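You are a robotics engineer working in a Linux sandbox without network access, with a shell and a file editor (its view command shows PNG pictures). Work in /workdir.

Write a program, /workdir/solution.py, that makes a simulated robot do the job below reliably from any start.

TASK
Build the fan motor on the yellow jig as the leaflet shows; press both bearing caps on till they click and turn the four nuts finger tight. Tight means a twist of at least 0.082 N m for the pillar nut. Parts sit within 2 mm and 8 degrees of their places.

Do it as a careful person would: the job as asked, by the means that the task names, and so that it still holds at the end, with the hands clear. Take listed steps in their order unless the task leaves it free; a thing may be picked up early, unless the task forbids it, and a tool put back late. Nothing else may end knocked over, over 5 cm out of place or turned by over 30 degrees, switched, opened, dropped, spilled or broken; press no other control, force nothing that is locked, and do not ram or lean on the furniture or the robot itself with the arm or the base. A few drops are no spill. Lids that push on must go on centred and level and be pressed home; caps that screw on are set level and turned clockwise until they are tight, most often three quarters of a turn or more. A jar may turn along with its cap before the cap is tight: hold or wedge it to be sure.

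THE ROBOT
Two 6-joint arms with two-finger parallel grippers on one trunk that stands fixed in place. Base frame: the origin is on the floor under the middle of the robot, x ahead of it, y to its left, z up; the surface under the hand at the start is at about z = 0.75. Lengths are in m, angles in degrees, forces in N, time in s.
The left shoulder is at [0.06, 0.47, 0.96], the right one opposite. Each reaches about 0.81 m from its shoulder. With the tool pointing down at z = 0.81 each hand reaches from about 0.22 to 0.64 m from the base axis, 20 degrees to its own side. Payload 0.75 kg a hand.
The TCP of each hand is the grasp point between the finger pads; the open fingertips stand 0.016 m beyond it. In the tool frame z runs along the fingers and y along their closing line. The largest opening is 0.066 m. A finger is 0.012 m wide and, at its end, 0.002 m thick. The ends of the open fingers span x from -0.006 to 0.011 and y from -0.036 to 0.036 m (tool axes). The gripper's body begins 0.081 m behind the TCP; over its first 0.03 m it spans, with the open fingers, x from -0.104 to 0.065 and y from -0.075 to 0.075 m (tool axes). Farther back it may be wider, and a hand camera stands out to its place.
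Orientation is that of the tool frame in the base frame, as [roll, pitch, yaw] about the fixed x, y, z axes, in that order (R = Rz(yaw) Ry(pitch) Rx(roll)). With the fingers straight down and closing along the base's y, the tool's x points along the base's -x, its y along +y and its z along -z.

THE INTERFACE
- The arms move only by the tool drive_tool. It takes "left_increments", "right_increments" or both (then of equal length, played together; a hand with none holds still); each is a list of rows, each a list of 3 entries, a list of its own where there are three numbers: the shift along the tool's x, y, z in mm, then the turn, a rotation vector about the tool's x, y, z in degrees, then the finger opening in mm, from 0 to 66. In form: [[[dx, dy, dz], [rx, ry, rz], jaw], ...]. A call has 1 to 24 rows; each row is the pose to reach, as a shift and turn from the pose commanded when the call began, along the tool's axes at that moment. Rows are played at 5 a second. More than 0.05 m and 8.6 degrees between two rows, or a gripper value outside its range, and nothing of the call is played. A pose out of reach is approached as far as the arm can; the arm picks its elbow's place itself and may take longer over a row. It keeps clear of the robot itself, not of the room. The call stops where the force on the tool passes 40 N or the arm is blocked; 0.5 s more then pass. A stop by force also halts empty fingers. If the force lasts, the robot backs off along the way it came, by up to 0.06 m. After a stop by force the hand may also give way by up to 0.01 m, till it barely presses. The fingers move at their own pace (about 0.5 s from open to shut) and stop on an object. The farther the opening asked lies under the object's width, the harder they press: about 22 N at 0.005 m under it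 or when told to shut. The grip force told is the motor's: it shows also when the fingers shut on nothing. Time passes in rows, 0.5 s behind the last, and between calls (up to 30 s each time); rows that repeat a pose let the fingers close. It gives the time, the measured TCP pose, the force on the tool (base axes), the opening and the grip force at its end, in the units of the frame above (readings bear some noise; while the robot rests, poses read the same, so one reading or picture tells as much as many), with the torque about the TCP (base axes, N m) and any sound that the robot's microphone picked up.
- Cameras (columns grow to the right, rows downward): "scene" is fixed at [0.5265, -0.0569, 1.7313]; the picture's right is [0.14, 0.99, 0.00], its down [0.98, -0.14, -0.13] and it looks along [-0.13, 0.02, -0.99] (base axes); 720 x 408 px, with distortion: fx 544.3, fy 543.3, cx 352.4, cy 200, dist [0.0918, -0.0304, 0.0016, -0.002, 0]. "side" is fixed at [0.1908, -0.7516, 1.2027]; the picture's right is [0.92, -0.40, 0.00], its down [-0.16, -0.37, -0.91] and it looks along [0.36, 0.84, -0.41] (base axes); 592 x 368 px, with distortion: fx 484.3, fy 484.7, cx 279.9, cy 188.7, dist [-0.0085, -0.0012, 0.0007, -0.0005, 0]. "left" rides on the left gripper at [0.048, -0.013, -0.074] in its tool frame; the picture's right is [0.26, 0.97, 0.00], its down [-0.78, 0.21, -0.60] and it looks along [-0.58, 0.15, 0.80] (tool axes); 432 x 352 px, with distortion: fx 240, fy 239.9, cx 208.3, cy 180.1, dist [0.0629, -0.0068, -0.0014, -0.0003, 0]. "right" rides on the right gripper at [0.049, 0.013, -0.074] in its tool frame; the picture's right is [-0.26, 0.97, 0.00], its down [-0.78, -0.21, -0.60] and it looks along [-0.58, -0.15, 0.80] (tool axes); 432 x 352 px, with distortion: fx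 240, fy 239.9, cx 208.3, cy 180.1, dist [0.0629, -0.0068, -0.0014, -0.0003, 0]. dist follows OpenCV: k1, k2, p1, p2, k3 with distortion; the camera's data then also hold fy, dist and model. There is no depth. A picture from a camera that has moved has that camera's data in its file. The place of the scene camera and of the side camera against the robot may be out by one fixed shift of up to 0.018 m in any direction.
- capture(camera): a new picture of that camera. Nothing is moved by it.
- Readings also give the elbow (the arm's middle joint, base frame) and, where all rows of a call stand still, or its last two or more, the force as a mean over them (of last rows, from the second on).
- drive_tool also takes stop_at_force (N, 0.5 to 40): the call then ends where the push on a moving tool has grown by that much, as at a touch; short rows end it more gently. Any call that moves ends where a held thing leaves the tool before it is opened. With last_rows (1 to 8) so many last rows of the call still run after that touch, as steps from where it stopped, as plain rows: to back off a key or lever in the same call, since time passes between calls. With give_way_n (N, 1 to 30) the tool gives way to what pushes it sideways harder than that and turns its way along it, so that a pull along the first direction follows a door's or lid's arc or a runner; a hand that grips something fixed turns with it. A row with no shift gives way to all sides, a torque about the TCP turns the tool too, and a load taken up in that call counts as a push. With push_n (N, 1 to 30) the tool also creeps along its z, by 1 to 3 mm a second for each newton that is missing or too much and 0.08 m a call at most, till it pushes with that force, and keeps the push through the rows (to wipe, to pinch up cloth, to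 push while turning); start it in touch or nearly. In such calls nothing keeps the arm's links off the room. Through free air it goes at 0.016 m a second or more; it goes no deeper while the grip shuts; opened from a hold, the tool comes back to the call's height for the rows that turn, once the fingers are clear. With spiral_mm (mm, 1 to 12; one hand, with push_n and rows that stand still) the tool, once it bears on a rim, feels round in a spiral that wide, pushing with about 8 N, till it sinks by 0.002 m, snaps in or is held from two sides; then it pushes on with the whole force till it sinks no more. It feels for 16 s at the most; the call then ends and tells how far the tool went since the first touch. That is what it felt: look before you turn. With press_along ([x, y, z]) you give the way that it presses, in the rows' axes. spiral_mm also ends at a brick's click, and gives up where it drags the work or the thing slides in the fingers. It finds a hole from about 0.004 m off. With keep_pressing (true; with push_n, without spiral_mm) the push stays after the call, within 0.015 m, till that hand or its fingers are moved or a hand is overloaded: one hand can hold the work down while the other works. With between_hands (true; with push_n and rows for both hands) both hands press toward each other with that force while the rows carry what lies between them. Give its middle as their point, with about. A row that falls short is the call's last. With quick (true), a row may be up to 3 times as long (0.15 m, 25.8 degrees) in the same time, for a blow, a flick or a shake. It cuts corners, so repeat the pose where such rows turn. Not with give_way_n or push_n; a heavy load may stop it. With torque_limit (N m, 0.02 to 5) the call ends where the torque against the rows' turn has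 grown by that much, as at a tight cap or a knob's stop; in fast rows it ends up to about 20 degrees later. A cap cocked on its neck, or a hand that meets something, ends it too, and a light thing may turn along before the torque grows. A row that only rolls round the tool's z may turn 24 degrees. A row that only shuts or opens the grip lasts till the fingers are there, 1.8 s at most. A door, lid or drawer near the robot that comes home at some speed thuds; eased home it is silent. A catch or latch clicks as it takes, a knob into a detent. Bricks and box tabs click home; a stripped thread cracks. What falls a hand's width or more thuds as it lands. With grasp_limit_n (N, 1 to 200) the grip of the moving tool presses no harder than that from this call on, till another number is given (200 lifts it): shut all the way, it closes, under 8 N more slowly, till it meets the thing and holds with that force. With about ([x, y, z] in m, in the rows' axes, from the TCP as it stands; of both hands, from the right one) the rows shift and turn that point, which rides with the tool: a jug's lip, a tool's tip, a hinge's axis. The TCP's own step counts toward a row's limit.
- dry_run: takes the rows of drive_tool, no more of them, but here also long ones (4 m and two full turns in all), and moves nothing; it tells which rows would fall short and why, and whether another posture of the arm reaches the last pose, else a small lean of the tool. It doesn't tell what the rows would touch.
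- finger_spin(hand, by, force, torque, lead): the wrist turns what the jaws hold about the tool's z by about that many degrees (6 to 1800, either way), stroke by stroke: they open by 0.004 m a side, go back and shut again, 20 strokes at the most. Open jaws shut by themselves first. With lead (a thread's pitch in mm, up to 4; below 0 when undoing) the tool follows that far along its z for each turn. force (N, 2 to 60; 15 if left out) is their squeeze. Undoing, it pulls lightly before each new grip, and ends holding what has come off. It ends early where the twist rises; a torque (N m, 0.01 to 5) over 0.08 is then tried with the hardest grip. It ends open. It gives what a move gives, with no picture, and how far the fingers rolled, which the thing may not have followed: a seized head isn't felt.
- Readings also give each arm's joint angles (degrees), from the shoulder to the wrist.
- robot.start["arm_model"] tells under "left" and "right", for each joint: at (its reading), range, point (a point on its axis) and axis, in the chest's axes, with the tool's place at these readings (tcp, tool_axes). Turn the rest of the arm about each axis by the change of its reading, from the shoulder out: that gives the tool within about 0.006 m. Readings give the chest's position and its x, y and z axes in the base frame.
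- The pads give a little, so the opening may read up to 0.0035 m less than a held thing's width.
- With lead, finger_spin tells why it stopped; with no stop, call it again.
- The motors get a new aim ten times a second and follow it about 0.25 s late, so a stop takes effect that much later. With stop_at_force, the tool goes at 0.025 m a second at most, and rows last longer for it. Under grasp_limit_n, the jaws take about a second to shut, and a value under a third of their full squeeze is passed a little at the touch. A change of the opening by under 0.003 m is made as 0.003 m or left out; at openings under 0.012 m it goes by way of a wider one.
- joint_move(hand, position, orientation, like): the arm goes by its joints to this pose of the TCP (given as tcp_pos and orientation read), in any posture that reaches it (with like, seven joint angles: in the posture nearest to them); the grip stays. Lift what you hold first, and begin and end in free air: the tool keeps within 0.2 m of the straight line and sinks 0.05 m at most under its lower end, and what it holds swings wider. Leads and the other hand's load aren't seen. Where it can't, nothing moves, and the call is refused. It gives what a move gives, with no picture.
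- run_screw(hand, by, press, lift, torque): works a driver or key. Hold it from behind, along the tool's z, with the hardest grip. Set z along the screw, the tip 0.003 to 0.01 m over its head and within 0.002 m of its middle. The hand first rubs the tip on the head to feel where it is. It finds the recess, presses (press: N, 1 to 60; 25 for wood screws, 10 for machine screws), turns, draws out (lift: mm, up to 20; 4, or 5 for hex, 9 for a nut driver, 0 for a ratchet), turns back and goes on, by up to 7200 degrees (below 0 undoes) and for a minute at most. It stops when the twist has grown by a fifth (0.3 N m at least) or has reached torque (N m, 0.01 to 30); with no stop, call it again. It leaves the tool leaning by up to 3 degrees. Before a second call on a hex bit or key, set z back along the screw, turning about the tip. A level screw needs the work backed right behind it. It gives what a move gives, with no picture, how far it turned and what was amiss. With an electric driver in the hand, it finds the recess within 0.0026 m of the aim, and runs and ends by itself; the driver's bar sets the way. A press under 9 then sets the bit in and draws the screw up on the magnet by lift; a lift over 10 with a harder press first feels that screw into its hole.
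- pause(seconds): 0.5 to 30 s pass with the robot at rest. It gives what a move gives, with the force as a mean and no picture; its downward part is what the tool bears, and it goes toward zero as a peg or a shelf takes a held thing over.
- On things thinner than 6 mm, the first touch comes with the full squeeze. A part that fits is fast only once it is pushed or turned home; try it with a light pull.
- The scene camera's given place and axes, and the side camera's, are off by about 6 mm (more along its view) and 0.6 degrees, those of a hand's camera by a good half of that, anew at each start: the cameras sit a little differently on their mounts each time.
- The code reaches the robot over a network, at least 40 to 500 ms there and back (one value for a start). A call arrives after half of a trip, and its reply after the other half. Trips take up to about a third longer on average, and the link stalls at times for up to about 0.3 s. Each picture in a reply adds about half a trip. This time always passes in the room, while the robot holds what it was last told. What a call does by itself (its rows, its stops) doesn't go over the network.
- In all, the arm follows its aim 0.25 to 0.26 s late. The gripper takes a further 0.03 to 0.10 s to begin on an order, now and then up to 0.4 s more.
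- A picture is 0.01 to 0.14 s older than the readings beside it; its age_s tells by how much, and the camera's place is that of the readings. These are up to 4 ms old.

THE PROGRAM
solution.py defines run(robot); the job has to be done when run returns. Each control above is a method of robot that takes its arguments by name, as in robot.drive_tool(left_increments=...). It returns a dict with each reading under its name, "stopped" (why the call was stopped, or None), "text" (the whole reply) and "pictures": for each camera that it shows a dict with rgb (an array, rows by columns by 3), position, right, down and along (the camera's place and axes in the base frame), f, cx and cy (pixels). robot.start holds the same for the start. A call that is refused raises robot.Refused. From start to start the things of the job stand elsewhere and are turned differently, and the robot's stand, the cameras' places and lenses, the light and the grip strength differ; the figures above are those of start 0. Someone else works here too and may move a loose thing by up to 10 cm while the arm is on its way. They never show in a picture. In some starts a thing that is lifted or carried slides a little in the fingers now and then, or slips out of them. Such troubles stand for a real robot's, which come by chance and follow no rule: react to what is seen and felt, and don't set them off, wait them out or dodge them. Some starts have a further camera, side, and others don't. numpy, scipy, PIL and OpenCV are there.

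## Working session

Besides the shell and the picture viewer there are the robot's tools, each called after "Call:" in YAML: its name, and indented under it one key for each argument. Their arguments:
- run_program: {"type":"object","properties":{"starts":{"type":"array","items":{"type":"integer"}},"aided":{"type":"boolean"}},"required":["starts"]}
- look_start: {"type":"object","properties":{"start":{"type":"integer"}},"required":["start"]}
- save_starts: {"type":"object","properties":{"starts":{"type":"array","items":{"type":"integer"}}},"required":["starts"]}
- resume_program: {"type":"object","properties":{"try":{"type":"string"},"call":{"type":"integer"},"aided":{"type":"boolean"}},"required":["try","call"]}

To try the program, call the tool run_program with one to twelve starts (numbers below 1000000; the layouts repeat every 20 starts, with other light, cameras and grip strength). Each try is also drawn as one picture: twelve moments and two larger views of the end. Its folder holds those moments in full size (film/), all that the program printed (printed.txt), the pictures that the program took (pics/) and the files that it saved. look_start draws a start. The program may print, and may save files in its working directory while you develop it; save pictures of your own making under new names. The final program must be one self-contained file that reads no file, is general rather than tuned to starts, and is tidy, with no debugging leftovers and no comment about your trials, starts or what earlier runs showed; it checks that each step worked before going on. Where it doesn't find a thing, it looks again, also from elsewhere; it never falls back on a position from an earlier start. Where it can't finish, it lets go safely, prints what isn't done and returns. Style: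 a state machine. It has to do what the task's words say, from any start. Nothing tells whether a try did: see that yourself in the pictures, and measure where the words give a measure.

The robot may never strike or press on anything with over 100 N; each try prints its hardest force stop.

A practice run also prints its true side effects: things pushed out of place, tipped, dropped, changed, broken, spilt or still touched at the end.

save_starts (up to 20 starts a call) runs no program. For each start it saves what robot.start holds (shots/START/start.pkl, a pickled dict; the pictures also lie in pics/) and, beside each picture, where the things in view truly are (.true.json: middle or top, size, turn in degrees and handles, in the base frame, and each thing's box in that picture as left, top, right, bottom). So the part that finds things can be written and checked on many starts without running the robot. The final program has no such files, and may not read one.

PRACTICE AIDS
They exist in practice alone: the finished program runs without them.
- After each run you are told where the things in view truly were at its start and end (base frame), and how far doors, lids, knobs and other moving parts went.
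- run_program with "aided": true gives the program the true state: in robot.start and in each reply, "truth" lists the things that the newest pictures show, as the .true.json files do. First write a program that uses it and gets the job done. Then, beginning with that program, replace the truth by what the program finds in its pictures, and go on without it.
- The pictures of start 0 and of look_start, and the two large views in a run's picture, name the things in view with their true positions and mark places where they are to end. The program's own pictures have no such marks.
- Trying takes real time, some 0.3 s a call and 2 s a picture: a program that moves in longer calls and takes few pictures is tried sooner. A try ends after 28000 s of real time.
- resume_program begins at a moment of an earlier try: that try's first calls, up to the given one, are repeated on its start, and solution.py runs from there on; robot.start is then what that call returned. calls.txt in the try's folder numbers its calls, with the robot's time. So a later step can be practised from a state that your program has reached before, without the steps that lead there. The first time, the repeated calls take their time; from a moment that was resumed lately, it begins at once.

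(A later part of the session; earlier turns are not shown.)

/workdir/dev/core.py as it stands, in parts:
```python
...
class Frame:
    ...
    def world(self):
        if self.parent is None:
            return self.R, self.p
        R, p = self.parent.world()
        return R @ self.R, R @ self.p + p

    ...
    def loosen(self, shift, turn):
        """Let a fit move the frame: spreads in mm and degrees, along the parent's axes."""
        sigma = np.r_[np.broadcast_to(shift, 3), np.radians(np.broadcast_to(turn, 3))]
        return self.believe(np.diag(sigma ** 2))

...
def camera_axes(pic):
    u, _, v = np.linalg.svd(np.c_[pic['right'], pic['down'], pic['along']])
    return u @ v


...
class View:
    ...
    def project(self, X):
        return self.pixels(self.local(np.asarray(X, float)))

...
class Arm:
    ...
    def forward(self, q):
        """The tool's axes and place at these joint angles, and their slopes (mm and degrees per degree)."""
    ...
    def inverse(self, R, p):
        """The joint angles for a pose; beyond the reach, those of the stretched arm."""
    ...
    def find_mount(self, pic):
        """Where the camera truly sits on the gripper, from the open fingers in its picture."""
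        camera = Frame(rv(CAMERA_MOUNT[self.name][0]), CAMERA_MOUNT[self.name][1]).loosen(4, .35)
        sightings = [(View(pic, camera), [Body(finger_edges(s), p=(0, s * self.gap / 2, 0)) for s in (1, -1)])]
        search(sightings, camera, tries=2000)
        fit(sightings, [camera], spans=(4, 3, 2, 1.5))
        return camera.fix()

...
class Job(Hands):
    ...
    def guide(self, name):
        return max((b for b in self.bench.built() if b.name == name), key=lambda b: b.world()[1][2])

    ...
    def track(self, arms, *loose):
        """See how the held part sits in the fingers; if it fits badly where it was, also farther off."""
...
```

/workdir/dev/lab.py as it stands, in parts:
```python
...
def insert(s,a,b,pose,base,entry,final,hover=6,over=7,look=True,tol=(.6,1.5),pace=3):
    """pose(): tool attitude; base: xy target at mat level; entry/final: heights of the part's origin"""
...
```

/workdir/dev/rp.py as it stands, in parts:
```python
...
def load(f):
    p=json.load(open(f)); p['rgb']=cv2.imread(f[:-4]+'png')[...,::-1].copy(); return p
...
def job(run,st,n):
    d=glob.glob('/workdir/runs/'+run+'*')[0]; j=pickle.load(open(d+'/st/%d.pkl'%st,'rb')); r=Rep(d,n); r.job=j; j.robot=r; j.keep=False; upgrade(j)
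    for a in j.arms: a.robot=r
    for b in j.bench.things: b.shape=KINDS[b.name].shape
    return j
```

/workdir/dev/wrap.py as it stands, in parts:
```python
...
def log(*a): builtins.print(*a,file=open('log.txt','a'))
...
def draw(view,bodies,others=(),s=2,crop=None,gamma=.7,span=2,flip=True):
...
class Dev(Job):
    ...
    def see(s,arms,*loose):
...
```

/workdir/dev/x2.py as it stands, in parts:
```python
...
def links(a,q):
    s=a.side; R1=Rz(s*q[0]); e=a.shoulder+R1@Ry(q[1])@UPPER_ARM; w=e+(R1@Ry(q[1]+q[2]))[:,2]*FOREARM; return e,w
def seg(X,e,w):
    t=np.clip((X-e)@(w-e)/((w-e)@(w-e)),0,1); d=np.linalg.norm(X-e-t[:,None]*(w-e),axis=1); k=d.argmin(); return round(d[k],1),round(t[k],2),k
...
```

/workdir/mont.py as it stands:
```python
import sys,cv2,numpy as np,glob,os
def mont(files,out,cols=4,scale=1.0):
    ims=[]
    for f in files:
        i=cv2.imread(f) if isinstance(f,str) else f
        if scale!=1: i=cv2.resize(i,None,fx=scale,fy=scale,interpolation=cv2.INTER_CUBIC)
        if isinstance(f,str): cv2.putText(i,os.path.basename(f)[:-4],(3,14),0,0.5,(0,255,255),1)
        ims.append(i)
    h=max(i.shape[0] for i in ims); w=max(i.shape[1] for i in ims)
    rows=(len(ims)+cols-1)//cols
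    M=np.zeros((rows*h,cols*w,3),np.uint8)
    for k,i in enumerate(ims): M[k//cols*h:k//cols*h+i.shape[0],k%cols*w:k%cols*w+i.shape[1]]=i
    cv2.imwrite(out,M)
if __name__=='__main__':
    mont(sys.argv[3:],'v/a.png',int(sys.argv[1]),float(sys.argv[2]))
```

View /workdir/v/a.png

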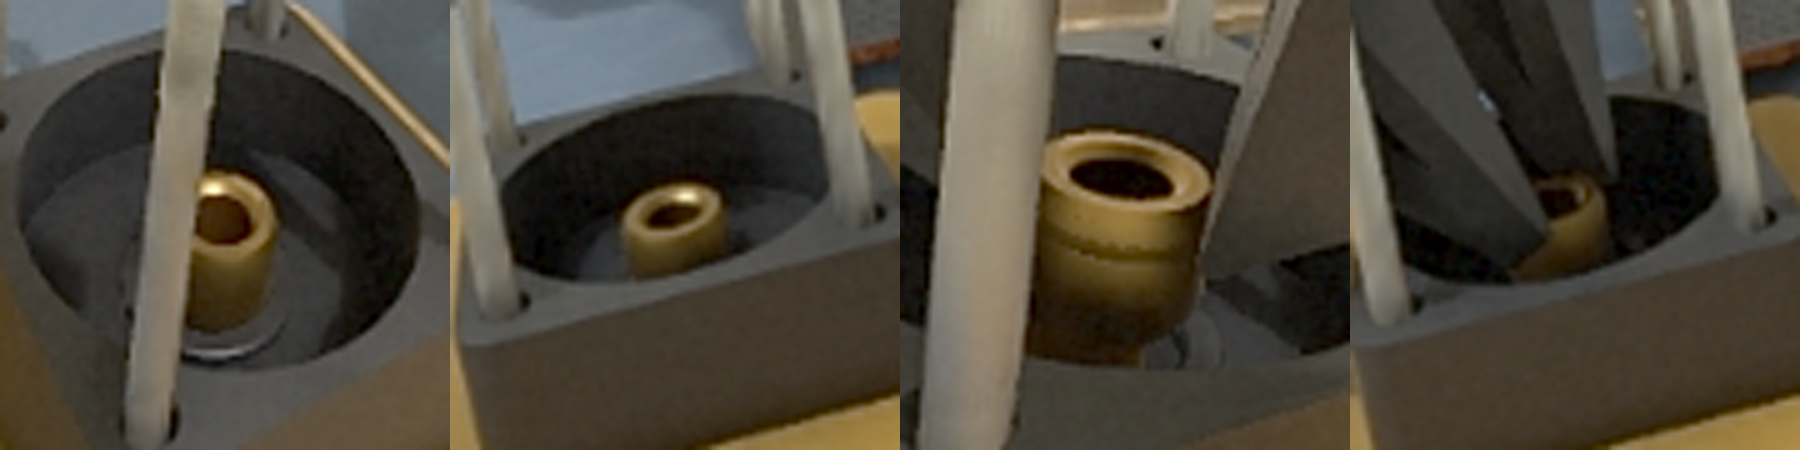

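```bash
cd /workdir && cat > /tmp/c.py <<'EOF'
import cv2,sys,numpy as np
sys.path.insert(0,'/workdir')
from mont import mont
def crop(f,x,y,w=110,s=3.4):
    i=cv2.imread(f)[max(y-w//2,0):y+w//2,x-w//2:x+w//2]; i=(255*(i/255.)**.6).astype(np.uint8)
    i=cv2.resize(i,None,fx=s,fy=s,interpolation=cv2.INTER_CUBIC)[::-1,::-1].copy(); cv2.putText(i,f[-13:-4],(3,14),0,.5,(0,255,255),1); return i
d='/workdir/runs/059_start175/pics/'
N=[139,145,153,159,165,168,178,188,197,205]
mont([crop(d+'%d_left.png'%n,213,130) for n in N[:5]]+[crop(d+'%d_right.png'%(n+1),208,100) for n in N[:5]]+[crop(d+'%d_left.png'%n,213,130) for n in N[5:]]+[crop(d+'%d_right.png'%(n+1),208,100) for n in N[5:]],'/workdir/v/a.png',5)
EOF
python3 /tmp/c.py; ls runs/059_start175/film; cat dev/rp.py
```

```text
00_0s.png
01_45s.png
02_70s.png
03_108s.png
04_153s.png
05_217s.png
06_273s.png
07_379s.png
08_530s.png
09_688s.png
10_763s.png
11_866s.png
"""offline replay of pictures"""
import sys,pickle,re,json,glob; sys.path.insert(0,'/workdir/dev')
from wrap import *
import wrap as W
W.log=print
def pics(d):
    calls=[l.split() for l in open(d+'/calls.txt')]
    caps=[int(c[0]) for c in calls if c[-1]=='capture']; F=[f for f in sorted(glob.glob(d+'/pics/*.json'),key=lambda f:int(f.split('/')[-1].split('_')[0])) if '/000_' not in f]
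    return dict(zip(caps,F)) if len(caps)==len(F) else dict(zip(caps[::-1],F[::-1]))
def load(f):
    p=json.load(open(f)); p['rgb']=cv2.imread(f[:-4]+'png')[...,::-1].copy(); return p
class Rep:
    Refused=RuntimeError
    def __init__(s,d,n): s.P=pics(d); s.n=n; s.clock=0
    def capture(s,camera):
        s.n+=1; assert camera in s.P[s.n],(s.n,s.P[s.n]); p=load(s.P[s.n]); a=s.job.arms[camera=='right']
        R=camera_axes(p)@rv(CAMERA_MOUNT[camera][0]).T; a.q=a.inverse(R,np.array(p['position'])*1000-R@CAMERA_MOUNT[camera][1])
        return {'pictures':{camera:p}}
def job(run,st,n):
    d=glob.glob('/workdir/runs/'+run+'*')[0]; j=pickle.load(open(d+'/st/%d.pkl'%st,'rb')); r=Rep(d,n); r.job=j; j.robot=r; j.keep=False; upgrade(j)
    for a in j.arms: a.robot=r
    for b in j.bench.things: b.shape=KINDS[b.name].shape
    return j
```

View /workdir/v/a.png

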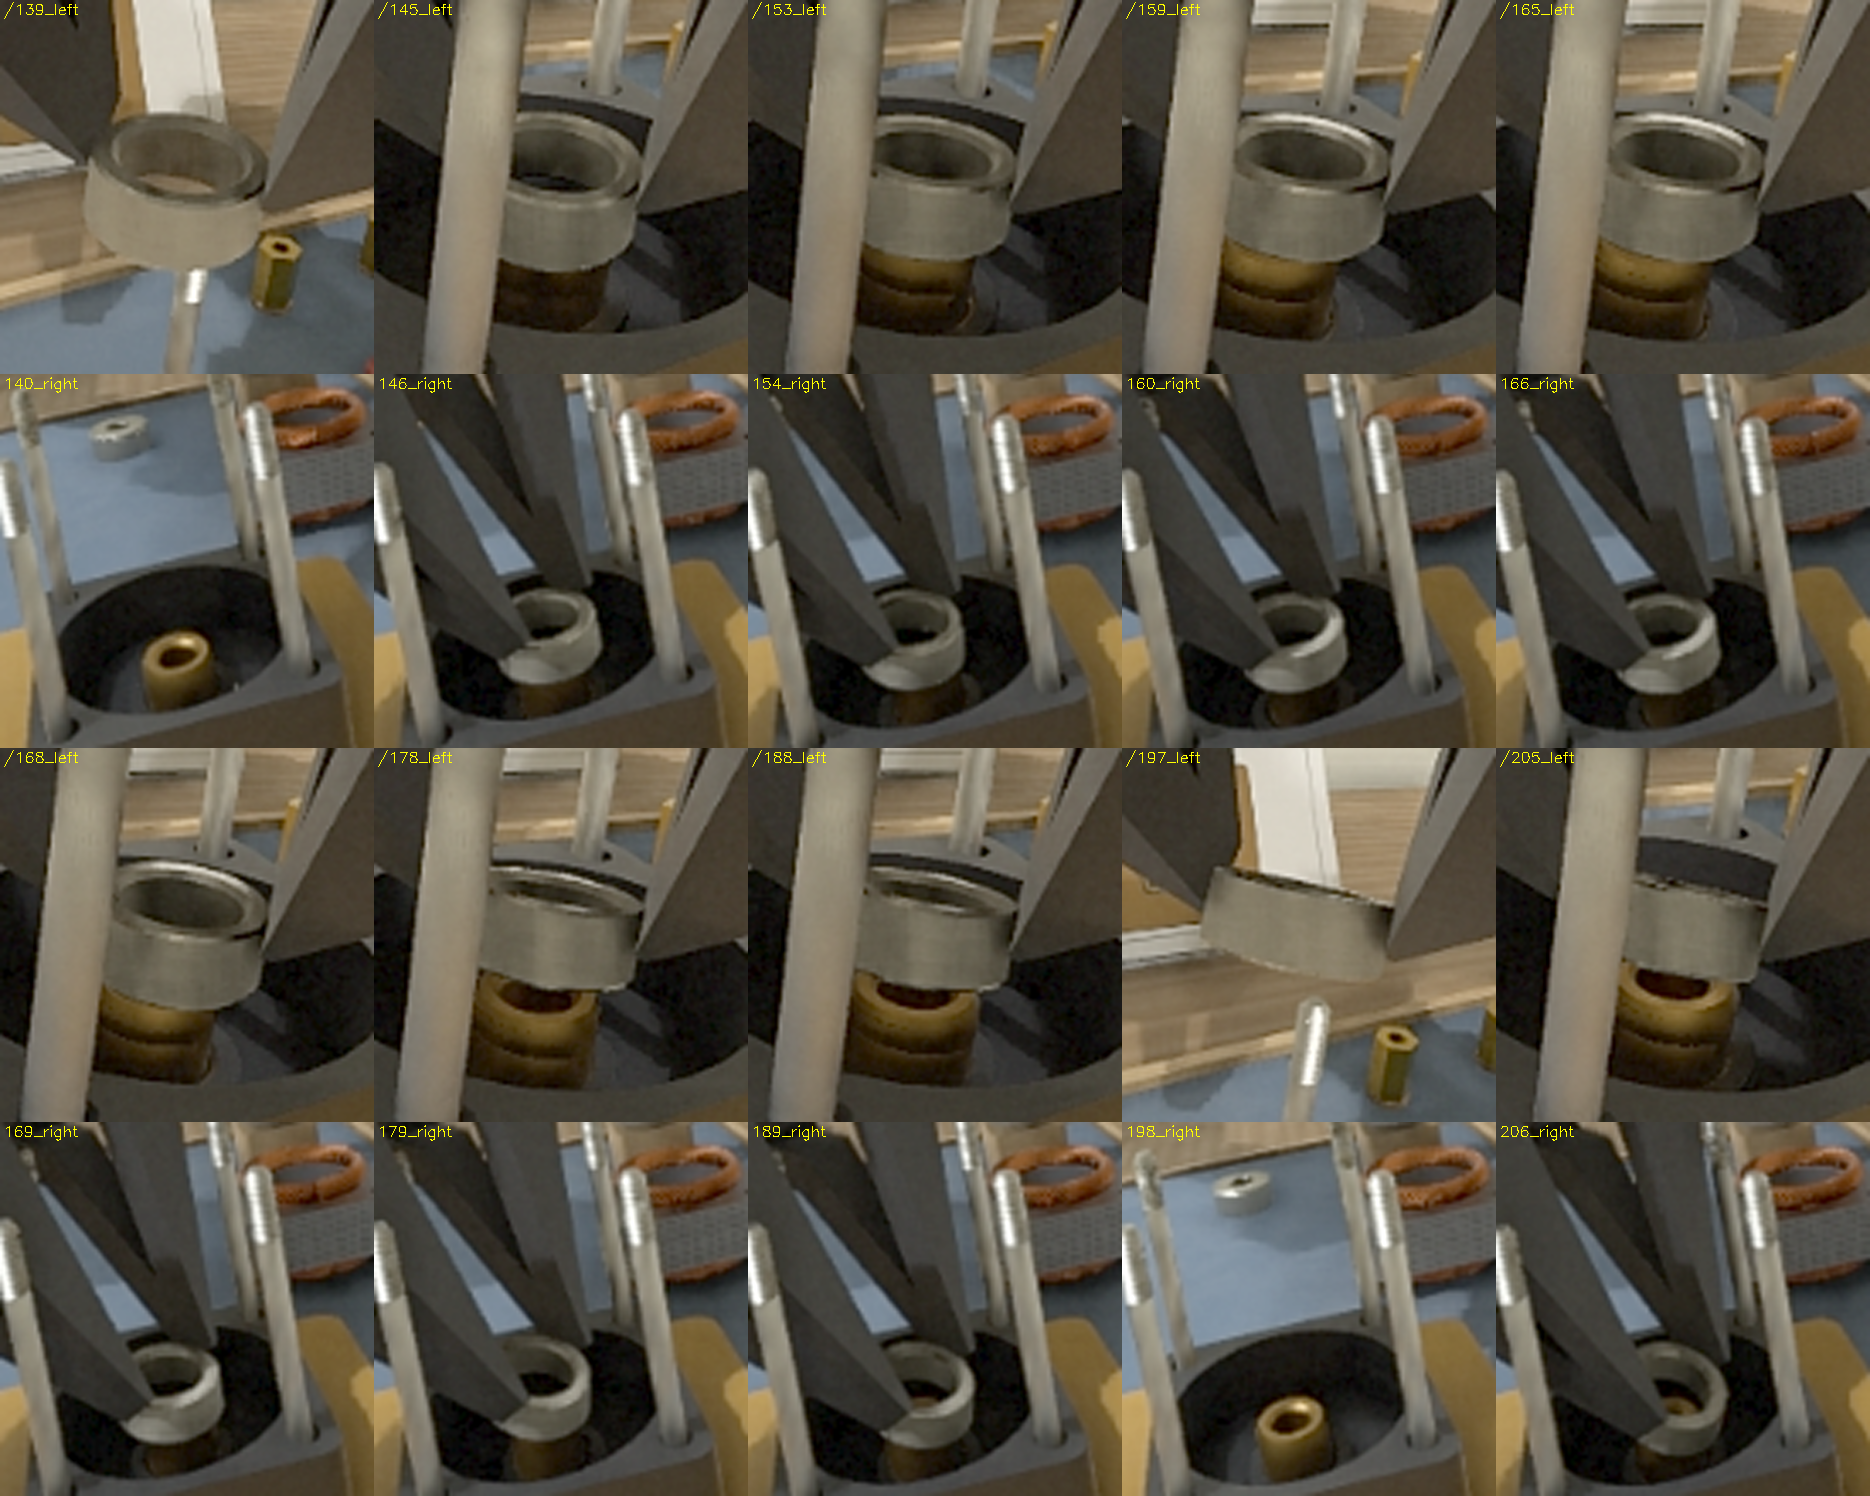

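```bash
cd /workdir && cp -r src dev/old9 && cat > /tmp/fa.py <<'EOF'
import sys; sys.path.insert(0,'/workdir/dev')
from rp import *
from x2 import links,seg
j=job('057_start153',int(sorted(glob.glob('/workdir/runs/057_start153/st/*'))[0].split('/')[-1][:-4]),0)
L,Rr=j.arms
for d in sorted(glob.glob('/workdir/runs/057_*')+glob.glob('/workdir/runs/056_*')):
    q={}; rec=[]; last=None
    steps=[(int(l.split()[0]),l.split()[3]) for l in open(d+'/log.txt') if re.match(r'\d+ t=',l)]
    for l in open(d+'/trace.txt'):
        m=re.match(r'(\d+) (drive|joint) (\w) .*?\] \[(.*?)\]',l)
        if not m: continue
        q[m.group(3)]=np.delete(np.array(eval(m.group(4))),2)
        if len(q)<2: continue
        k=np.r_[q['l'],q['r']]
        if last is not None and np.abs(k-last).max()<3: continue
        last=k
        R,p,_=L.forward(q['l']); A,b,_=Rr.forward(q['r'])
        d1=seg(HAND_SKETCH@R.T+p,*links(Rr,q['r'])); d2=seg(HAND_SKETCH@A.T+b,*links(L,q['l'])); d3=seg(np.linspace(*links(L,q['l']),15),*links(Rr,q['r']))
        n=int(m.group(1)); st=[s for c,s in steps if c<=n][-1]
        rec.append((min(d1[0],d2[0]),float(d1[1] if d1[0]<d2[0] else d2[1]),d3[0],n,st))
    best={}
    for r in rec:
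        if r[0]<80 and r[0]<best.get(r[4],(999,))[0]: best[r[4]]=(float(r[0]),r[1])
    print(d[-12:],'ff',min(r[2] for r in rec),best)
EOF
python3 /tmp/fa.py
```

```text
056_start141 ff 202.0 {'13': (75.4, 0.83)}
056_start142 ff 184.2 {'13': (71.4, 0.8)}
056_start143 ff 217.8 {}
056_start144 ff 153.5 {'13': (64.8, 0.84), '17': (40.2, 0.91)}
056_start145 ff 219.7 {'17': (70.7, 1.0)}
056_start146 ff 219.4 {}
056_start147 ff 186.2 {'13': (67.6, 0.79)}
056_start148 ff 192.0 {'13': (67.0, 0.68), '17': (74.4, 1.0)}
056_start149 ff 214.9 {}
056_start150 ff 185.9 {'13': (70.6, 0.72)}
056_start151 ff 201.4 {}
056_start152 ff 156.2 {'16': (64.2, 1.0)}
057_start153 ff 224.1 {}
057_start154 ff 207.8 {'13': (71.7, 1.0)}
057_start155 ff 151.7 {'17': (44.1, 0.62)}
057_start156 ff 207.7 {'13': (77.3, 0.87)}
057_start157 ff 214.4 {}
057_start158 ff 187.6 {'13': (65.3, 0.71)}
057_start159 ff 196.1 {'13': (76.9, 0.82)}
057_start160 ff 223.3 {}
057_start161 ff 195.6 {'13': (68.2, 0.87)}
057_start162 ff 195.1 {'13': (61.1, 1.0)}
057_start163 ff 219.4 {}
057_start164 ff 188.1 {'13': (62.0, 0.81)}
```

```bash
cd /workdir && cat src/b_vis.py
```

```text
# ---- Models of solids, and fitting them to the edges in pictures ----

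class Frame:
    """A rigid frame (mm). It may ride on a parent; with a prior, a fit may move it."""

    def __init__(self, R=None, p=(0, 0, 0), parent=None):
        self.R = np.eye(3) if R is None else np.array(R, float)
        self.p = np.array(p, float)
        self.parent = parent
        self.prior = None
        self.cov = None

    def world(self):
        if self.parent is None:
            return self.R, self.p
        R, p = self.parent.world()
        return R @ self.R, R @ self.p + p

    def chain(self):
        return [self] + (self.parent.chain() if self.parent else [])

    def loosen(self, shift, turn):
        """Let a fit move the frame: spreads in mm and degrees, along the parent's axes."""
        sigma = np.r_[np.broadcast_to(shift, 3), np.radians(np.broadcast_to(turn, 3))]
        return self.believe(np.diag(sigma ** 2))

    def believe(self, cov):
        self.prior = (self.R.copy(), self.p.copy(), np.linalg.inv(cov))
        return self

    def fix(self):
        self.prior = None
        return self

    def nudge(self, d):
        self.p = self.p + d[:3]
        self.R = Rot.from_rotvec(d[3:]).as_matrix() @ self.R

    def offset(self):
        R, p, _ = self.prior
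        return np.r_[self.p - p, Rot.from_matrix(self.R @ R.T).as_rotvec()]

    def move_to(self, parent):
        R, p = self.world()
        A, b = parent.world() if parent else (np.eye(3), np.zeros(3))
        self.R, self.p, self.parent = A.T @ R, A.T @ (p - b), parent
        return self


class Shape:
    """What a camera can see of a solid: its rims, the outlines of its round walls, and what it hides."""

    def __init__(self, step=1.5):
        self.step = step
        self.points, self.tangents = np.zeros((0, 3)), np.zeros((0, 3))
        self.walls, self.slabs = np.zeros((0, 5)), np.zeros((0, 7))
        self.hulls = []

    def _count(self, length):
        return max(2, int(round(length / self.step)))

    def line(self, a, b, n=None):
        a, b = np.array(a, float), np.array(b, float)
        n = n or self._count(np.linalg.norm(b - a))
        t = (np.arange(n)[:, None] + .5) / n
        self.points = np.r_[self.points, a + t * (b - a)]
        self.tangents = np.r_[self.tangents, np.tile((b - a) / n, (n, 1))]
        return self

    def ring(self, r, z, at=(0, 0), arc=(0, 360)):
        span = np.radians(arc[1] - arc[0])
        n = self._count(r * span)
        a = np.radians(arc[0]) + span * (np.arange(n) + .5) / n
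        c, s = np.cos(a), np.sin(a)
        self.points = np.r_[self.points, np.c_[at[0] + r * c, at[1] + r * s, z + 0 * a]]
        self.tangents = np.r_[self.tangents, np.c_[-s, c, 0 * a] * r * span / n]
        return self

    def square(self, half, corner, z):
        k = half - corner
        for turn in (0, 90, 180, 270):
            A = Rz(turn)
            self.line(A @ [half, -k, z], A @ [half, k, z])
            if corner > 1:
                self.ring(corner, z, (A @ [k, k, 0])[:2], (turn, turn + 90))
        return self

    def wall(self, r, z0, z1, at=(0, 0)):
        n = self._count(z1 - z0)
        z = z0 + (z1 - z0) * (np.arange(n) + .5) / n
        self.walls = np.r_[self.walls, [[at[0], at[1], h, r, (z1 - z0) / n] for h in z]]
        return self

    def slab(self, half, z0, z1, corner=None, hole=0., at=(0, 0)):
        self.slabs = np.r_[self.slabs, [[at[0], at[1], half, half if corner is None else corner, hole, z0, z1]]]
        return self

    def tube(self, r, z0, z1, hole=0., at=(0, 0)):
        self.ring(r, z0, at).ring(r, z1, at).wall(r, z0, z1, at).slab(r, z0, z1, hole=hole, at=at)
        return self.ring(hole, z1, at) if hole else self

    def block(self, half, corner, z0, z1, hole=0.):
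        self.square(half, corner, z1).slab(half, z0, z1, corner, hole).square(half, corner, z0)
        for at in corners(half - corner):
            self.wall(corner, z0, z1, at)
        return self

    def hull(self, points):
        self.hulls.append(np.unique(ConvexHull(points).equations.round(6), axis=0))
        return self

    def edges(self, eye):
        """Edge points and tangents, with the walls' outlines as seen from the eye."""
        w = self.walls
        if not len(w):
            return self.points, self.tangents
        d = eye[:2] - w[:, :2]
        a = np.arctan2(d[:, 1], d[:, 0])
        b = np.arccos(np.minimum(w[:, 3] / np.maximum(np.hypot(*d.T), 1e-6), 1))
        a, w = np.r_[a + b, a - b], np.r_[w, w]
        P = w[:, :3] + w[:, 3:4] * np.c_[np.cos(a), np.sin(a), 0 * a]
        return np.r_[self.points, P], np.r_[self.tangents, w[:, 4:5] * UP]

    def hides(self, P, eye):
        """Which of these points the solid hides from the eye."""
        D = eye - P
        D[np.abs(D) < 1e-6] = 1e-6
        hidden = np.zeros(len(P), bool)
        if len(self.slabs):
            s = self.slabs[:, None, :]
            ta, tb = (s[..., 5] + .15 - P[:, 2]) / D[:, 2], (s[..., 6] - .15 - P[:, 2]) / D[:, 2]
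            ox, oy = P[:, 0] - s[..., 0], P[:, 1] - s[..., 1]
            dd = D[:, 0] ** 2 + D[:, 1] ** 2
            mid = -(ox * D[:, 0] + oy * D[:, 1]) / dd
            outer = (s[..., 2] - s[..., 3]) * 1.4143 + s[..., 3]
            chord = np.sqrt(np.maximum(mid ** 2 + (outer ** 2 - ox ** 2 - oy ** 2) / dd, 0))
            t0 = np.maximum(np.maximum(np.minimum(ta, tb), mid - chord), 0)
            t1 = np.minimum(np.minimum(np.maximum(ta, tb), mid + chord), 1)
            k, i = np.nonzero(t1 > t0)
            t = t0[k, i, None] + (t1 - t0)[k, i, None] * np.linspace(0, 1, 11)
            x, y = ox[k, i, None] + t * D[i, :1], oy[k, i, None] + t * D[i, 1:2]
            half, corner, hole = self.slabs[k, 2:5].T[..., None]
            qx, qy = np.abs(x) - half + corner, np.abs(y) - half + corner
            depth = corner - np.hypot(np.maximum(qx, 0), np.maximum(qy, 0)) - np.minimum(np.maximum(qx, qy), 0)
            hidden[i[((depth > .12) & ((np.hypot(x, y) > hole + .12) | (hole == 0))).any(1)]] = True
        for planes in self.hulls:
            out, rate = P @ planes[:, :3].T + planes[:, 3], D @ planes[:, :3].T
            t = -out / np.where(np.abs(rate) < 1e-9, 1e-9, rate)
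            hidden |= np.where(rate < 0, t, 0).max(1, initial=0) < np.where(rate >= 0, t, 1).min(1, initial=1)
        return hidden

    def distance(self, P):
        """How far each of these points lies outside the solid's slabs."""
        s = self.slabs[:, None, :]
        x, y = P[:, 0] - s[..., 0], P[:, 1] - s[..., 1]
        qx, qy = np.abs(x) - s[..., 2] + s[..., 3], np.abs(y) - s[..., 2] + s[..., 3]
        out = np.hypot(np.maximum(qx, 0), np.maximum(qy, 0)) + np.minimum(np.maximum(qx, qy), 0) - s[..., 3]
        out = np.maximum(out, np.where(s[..., 4] > 0, s[..., 4] - np.hypot(x, y), -99))
        over = np.maximum(s[..., 5] - P[:, 2], P[:, 2] - s[..., 6])
        distances = np.hypot(np.maximum(out, 0), np.maximum(over, 0)) + np.minimum(np.maximum(out, over), 0)
        return distances.min(0, initial=99)


class Body(Frame):
    """A shape at a place."""

    def __init__(self, shape, R=None, p=(0, 0, 0), parent=None, name=''):
        super().__init__(R, p, parent)
        self.shape, self.name = shape, name


def camera_axes(pic):
    u, _, v = np.linalg.svd(np.c_[pic['right'], pic['down'], pic['along']])
    return u @ v


def unhidden(X, eye, bodies):
    """Which of these points none of the bodies hides from the eye."""
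    seen = np.ones(len(X), bool)
    for b in bodies:
        R, p = b.world()
        if seen.any():
            seen[seen] = ~b.shape.hides((X[seen] - p) @ R, (eye - p) @ R)
    return seen


class View:
    """A picture, its lens and the frame of its camera."""

    def __init__(self, pic, frame, screens=()):
        self.rgb = pic['rgb']
        self.frame, self.screens, self.likenesses = frame, list(screens), {}
        self.focal = np.array([pic['f'], pic.get('fy', pic['f'])])
        self.centre = np.array([pic['cx'], pic['cy']])
        self.dist = np.array(pic.get('dist', np.zeros(5)), float)
        self.size = np.array(self.rgb.shape[1::-1])
        img = cv2.GaussianBlur(self.rgb.astype(np.float32), (0, 0), .6)
        self.img = img
        level = cv2.GaussianBlur(img.mean(2), (0, 0), 2.)[..., None] + 25
        slopes = []
        for dx, dy in ((1, 0), (0, 1)):
            g = cv2.Scharr(img, cv2.CV_32F, dx, dy) / 32
            shade = (g * img).sum(2, keepdims=True) / ((img * img).sum(2, keepdims=True) + 1) * img
            slopes.append((shade + 2.5 * (g - shade)) / level)
        self.gx, self.gy = slopes

    def local(self, X):
        R, p = self.frame.world()
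        return (X - p) @ R

    def pixels(self, C):
        xy = C[..., :2] / np.maximum(C[..., 2:], 1e-3)
        xy = np.clip(xy, -2, 2)
        x, y = xy[..., 0], xy[..., 1]
        k1, k2, p1, p2, k3 = self.dist
        r2 = x * x + y * y
        rr = np.minimum(r2, 1.6)
        k = 1 + rr * (k1 + rr * (k2 + rr * k3))
        return np.stack([x * k + 2 * p1 * x * y + p2 * (r2 + 2 * x * x),
                         y * k + p1 * (r2 + 2 * y * y) + 2 * p2 * x * y], -1) * self.focal + self.centre

    def project(self, X):
        return self.pixels(self.local(np.asarray(X, float)))

    def inside(self, uv, margin=2):
        return ((uv > margin) & (uv < self.size - 1 - margin)).all(-1)

    @staticmethod
    def sample(img, uv):
        flat = np.ascontiguousarray(uv, np.float32).reshape(-1, uv.shape[-2] if uv.ndim > 2 else 1, 2)
        out = [cv2.remap(img, flat[k:k + 30000], None, cv2.INTER_LINEAR) for k in range(0, len(flat), 30000)]
        return np.concatenate(out).reshape(uv.shape[:-1] + img.shape[2:])

    def strength(self, uv, n):
        """How clear an edge with normal n is at these pixels."""
        gx, gy = self.sample(self.gx, uv), self.sample(self.gy, uv)
        nx, ny = n[..., :1].astype(np.float32), n[..., 1:].astype(np.float32)
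        across, along = gx * nx + gy * ny, gy * nx - gx * ny
        return np.sqrt((across * across).sum(-1)) - .8 * np.sqrt((along * along).sum(-1))

    def clear(self, X, bodies):
        return unhidden(X, self.frame.world()[1], list(bodies) + [s for s in self.screens if s not in bodies])


class Edges:
    """The edge points of some bodies that a view shows, and where the picture has them."""

    def __init__(self, view, bodies, others=()):
        self.view, self.bodies = view, bodies
        eye = view.frame.world()[1]
        P, X, T, who = [], [], [], []
        for k, b in enumerate(bodies):
            R, p = b.world()
            a, t = b.shape.edges((eye - p) @ R)
            P.append(a), X.append(a @ R.T + p), T.append(t @ R.T), who.append(np.full(len(a), k))
        P, X, T, who = map(np.concatenate, (P, X, T, who))
        C = view.local(X)
        uv = view.pixels(C)
        keep = (C[:, 2] > 15) & view.inside(uv, 3)
        keep[keep] = view.clear(X[keep], list(bodies) + [b for b in others if b not in bodies])
        self.P, self.who, self.uv = P[keep], who[keep], uv[keep]
        t = view.project(X[keep] + T[keep] * .5) - view.project(X[keep] - T[keep] * .5)
        self.share = np.minimum(np.linalg.norm(t, axis=1) / 3, 1.3)
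        self.normal = unit(t) @ [[0, 1], [-1, 0]]
        self.target, self.weight = self.uv, np.zeros(len(self.uv))

    def seek(self, span):
        """Look along each normal, up to span pixels, for the edge."""
        if not len(self.uv):
            return self
        s = np.arange(-np.ceil(span) - .5, np.ceil(span) + 1, .5)
        at = self.uv[:, None] + s[:, None] * self.normal[:, None]
        m = self.view.strength(at, self.normal[:, None])
        a, b, c = m[:, :-2], m[:, 1:-1], m[:, 2:]
        clarity = np.maximum(b, 0) ** 2 / (b * b + .05 ** 2)
        score = np.where((b >= a) & (b > c), clarity * np.sqrt(np.abs(b)) * np.exp(-(s[1:-1] / span) ** 2 * 1.5), 0)
        k, i = score.argmax(1), np.arange(len(m))
        fine = .25 * (a[i, k] - c[i, k]) / np.minimum(a[i, k] - 2 * b[i, k] + c[i, k], -1e-9)
        self.target = self.uv + (s[1:-1][k] + np.clip(fine, -.3, .3))[:, None] * self.normal
        self.weight = np.where(score[i, k] > 0, clarity[i, k], 0) * self.share
        return self

    def points(self):
        X = np.empty_like(self.P)
        for k, b in enumerate(self.bodies):
            R, p = b.world()
            X[self.who == k] = self.P[self.who == k] @ R.T + p
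        return X

    def misses(self, X=None):
        return ((self.view.project(self.points() if X is None else X) - self.target) * self.normal).sum(1)

    def signs(self, frame):
        """1 where a frame carries the edge point, -1 where it carries the camera, 0 where both or neither."""
        return np.array([frame in b.chain() for b in self.bodies], float)[self.who] - (frame in self.view.frame.chain())

    def rows(self, free):
        """The misses in pixels and their slopes against the free frames."""
        X = self.points()
        C = self.view.local(X)
        n = self.normal * self.view.focal / C[:, 2:]
        g = np.c_[n, -(n * C[:, :2]).sum(1) / C[:, 2]] @ self.view.frame.world()[0].T
        J = np.zeros((len(X), 6 * len(free)))
        for j, f in enumerate(free):
            sign = self.signs(f)
            i = np.nonzero(sign)[0]
            A = f.parent.world()[0] if f.parent else np.eye(3)
            J[i, 6 * j:6 * j + 6] = sign[i, None] * np.c_[g[i] @ A, np.cross(X[i] - f.world()[1], g[i]) @ A]
        return self.misses(X), J

    def agreement(self):
        """The share of the expected edges that the picture shows, and their length in pixels."""
        total = self.share.sum()
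        return self.weight[np.abs(self.misses()) < .9].sum() / max(total, 1e-6), 3 * total


def fit(sightings, free, others=(), spans=(5, 3, 2, 1.5)):
    """Move the free frames till the bodies' edges lie on those in the pictures. sightings: (view, bodies)."""
    for span in spans:
        found = [Edges(view, bodies, others).seek(span) for view, bodies in sightings]
        for scale in (span * .6, span * .4, span * .3):
            H, g = np.zeros((6 * len(free),) * 2), np.zeros(6 * len(free))
            for e in found:
                r, J = e.rows(free)
                w = e.weight / (1 + (r / scale) ** 2) ** 2 / max(scale, .8) ** 2
                H += J.T @ (J * w[:, None])
                g += J.T @ (w * r)
            for j, f in enumerate(free):
                k = slice(6 * j, 6 * j + 6)
                H[k, k] += f.prior[2]
                g[k] += f.prior[2] @ f.offset()
            cov = np.linalg.inv(H)
            step = -cov @ g
            for j, f in enumerate(free):
                k = slice(6 * j, 6 * j + 6)
                f.nudge(step[k])
                f.cov = cov[k, k]
    return found


BINS = 8


def nearest_edges(view):
    """For each direction of an edge's normal and each pixel: the nearest pixel with such an edge."""
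    if not hasattr(view, 'nearest'):
        xx, yy, xy = (view.gx ** 2).sum(2), (view.gy ** 2).sum(2), (view.gx * view.gy).sum(2)
        angle = .5 * np.arctan2(2 * xy, xx - yy)
        size = np.sqrt(np.hypot(xx - yy, 2 * xy)) * 4000
        ridge = cv2.Canny((size * np.cos(angle)).astype(np.int16), (size * np.sin(angle)).astype(np.int16),
                          110, 200, L2gradient=True) > 0
        view.nearest = np.zeros((BINS, *angle.shape, 2), np.int16)
        for k in range(BINS):
            on = ridge & (np.abs(np.cos(angle - k * np.pi / BINS)) > np.cos(.85 * np.pi / BINS))
            on[0, 0] = True
            label = cv2.distanceTransformWithLabels((~on).astype(np.uint8), cv2.DIST_L2, 3,
                                                    labelType=cv2.DIST_LABEL_PIXEL)[1]
            view.nearest[k] = np.argwhere(on)[:, ::-1][label - 1]
    return view.nearest


def search(sightings, frame, others=(), tries=200):
    """Try many poses of a frame within its prior, draw each toward the pictures' edges and keep the best."""
    sets = []
    for view, bodies in sightings:
        e = Edges(view, bodies, others)
        sign = e.signs(frame)
        share = e.share * (sign != 0)
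        if share.sum() > 3:
            i = np.unique(np.searchsorted(np.cumsum(share), np.linspace(.001, .999, 320) * share.sum()))
            bins = np.round(np.arctan2(*e.normal[i].T[::-1]) / np.pi * BINS).astype(int) % BINS
            slopes = e.rows([frame])[1]
            sets.append((view, e.points()[i], sign[i[0]], slopes[i], e.normal[i], bins, share.sum() / len(i)))
    info, now, origin = frame.prior[2], frame.offset(), frame.world()[1]
    axes = frame.parent.world()[0] if frame.parent else np.eye(3)
    D = np.random.default_rng(0).standard_normal((tries, 6)) @ np.linalg.cholesky(np.linalg.inv(info)).T - now
    D[0] = 0
    for scale in (14, 10, 7, 5, 4, 4, 3, 2.5, 2, 1.5, 1.5) if sets else ():
        H, g = np.tile(info, (len(D), 1, 1)), (D + now) @ info
        score = -.5 * (g * (D + now)).sum(1)
        shift, turn = D[:, None, :3] @ axes.T, Rot.from_rotvec(D[:, 3:] @ axes.T).as_matrix()
        for view, X, sign, J, normal, bins, share in sets:
            moved = (X - origin) @ turn.transpose(0, 2, 1) + shift if sign > 0 else (X - origin - shift) @ turn
            at = view.project(moved + origin)
            x, y = np.moveaxis(np.clip(np.round(at), 0, view.size - 1).astype(int), 2, 0)
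            miss = at - nearest_edges(view)[bins, y, x]
            near = share / (1 + (miss ** 2).sum(2) / scale ** 2) ** 2
            H += (near @ (J[:, :, None] * J[:, None]).reshape(-1, 36)).reshape(-1, 6, 6) / scale ** 2
            g += (near * (miss * normal).sum(2)) @ J / scale ** 2
            score += near.sum(1)
        D -= np.linalg.solve(H, g[..., None])[..., 0]
        if scale <= 4:
            D = D[np.argsort(-score)[:len(D) // 2 + 1]]
    frame.nudge(D[0])
```

```bash
cd /workdir && cat > dev/borrow.py <<'EOF'
"""replay a clean run's pictures with the job state of a dev run"""
from rp import *
class Pics:
    Refused=RuntimeError; clock=0
    def __init__(s,d,job): s.d=d; s.job=job; s.n=0; s.F=sorted(glob.glob(d+'/pics/*.json'),key=lambda f:int(f.split('/')[-1].split('_')[0]))
    def capture(s,camera):
        f=[f for f in s.F if int(f.split('/')[-1].split('_')[0])>=s.n and camera in f.split('/')[-1]][0]; s.n=int(f.split('/')[-1].split('_')[0])+1
        p=load(f); a=s.job.arms[camera=='right']
        R=camera_axes(p)@a.told_mount[0].T; a.goal=a.q=a.inverse(R,np.array(p['position'])*1000-R@a.told_mount[1])
        return {'pictures':{camera:p}}
def borrow(run,state,clean):
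    d=glob.glob('/workdir/runs/'+run+'*')[0]
    n=[int(l.split()[0]) for l in open(d+'/log.txt') if re.match(r'\d+ t=\d+ '+state+' ',l)][0]
    j=job(run,n,n); r=Pics('/workdir/runs/'+clean,j); j.robot=r; Arm.just_driven=None
    for a in j.arms:
        a.robot=r; gap=a.gap; a.gap=66.; a.mount=a.find_mount(load(r.d+'/pics/000_%s.json'%a.name)); a.gap=gap
        a.told_mount=(rv(CAMERA_MOUNT[a.name][0]),np.array(CAMERA_MOUNT[a.name][1]))
        a.errors,a.doubt,a.marks,a.stray=USUAL_ERRORS,np.diag(ERROR_SPREAD**2),[],np.zeros(6)
    return j
EOF
cat > /tmp/f175.py <<'EOF'
import sys; sys.path.insert(0,'/workdir/dev')
from borrow import *
j=borrow('057_start155','FIT 2','059_start175'); L,Rr=j.arms; felt=L.load; bush=j.guide('bush'); r=j.robot
L.load=None; gap=L.gap; L.gap=66; j.bench.things.remove(felt)
j.bench.notice_gaps=lambda v:None
r.n=123; j.see(j.arms); r.n=123; j.see(j.arms)
r.n=123; v=j.see(j.arms,j.guide('rear bell').loosen((.5,.5,.3),.3))
r.n=123; v=j.see(j.arms,bush.loosen((1.5,1.5,1.5),(6,6,.01)))
ims=[draw(x,j.bench.things,s=5,crop=[*(x.project([bush.world()[1]+5*UP])[0]-40),80,80]) for x in v]
L.load=felt; L.gap=gap; j.bench.things.append(felt)
for n in (139,145,153,159,165,168,178,188):
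    r.n=n; print('--',n); 
    if n==139: j.jolted=True; j.track(j.arms); j.jolted=False; r.n=n
    felt.loosen((1.5,.5,1.5),(3,10,3))
    v=j.see(j.arms,felt,bush.loosen((1,1,.6),(4,4,.01)))
    ims+=[draw(x,j.bench.things,s=5,crop=[*(x.project([bush.world()[1]+12*UP])[0]-40),80,80]) for x in v] if n in(145,153,168,178) else []
from mont import mont
mont(ims[0::2]+ims[1::2],'/workdir/v/a.png',5)
EOF
PYTHONPATH=/workdir python3 /tmp/f175.py | cut -c1-330; rm -rf see
```

```text
Traceback (most recent call last):
  File "/tmp/f175.py", line 2, in <module>
    from borrow import *
  File "/workdir/dev/borrow.py", line 2, in <module>
    from rp import *
  File "/workdir/dev/rp.py", line 3, in <module>
    from wrap import *
  File "/workdir/dev/wrap.py", line 3, in <module>
    from core import *
  File "/workdir/dev/core.py", line 13, in <module>
    import cv2
ModuleNotFoundError: No module named 'cv2'
```

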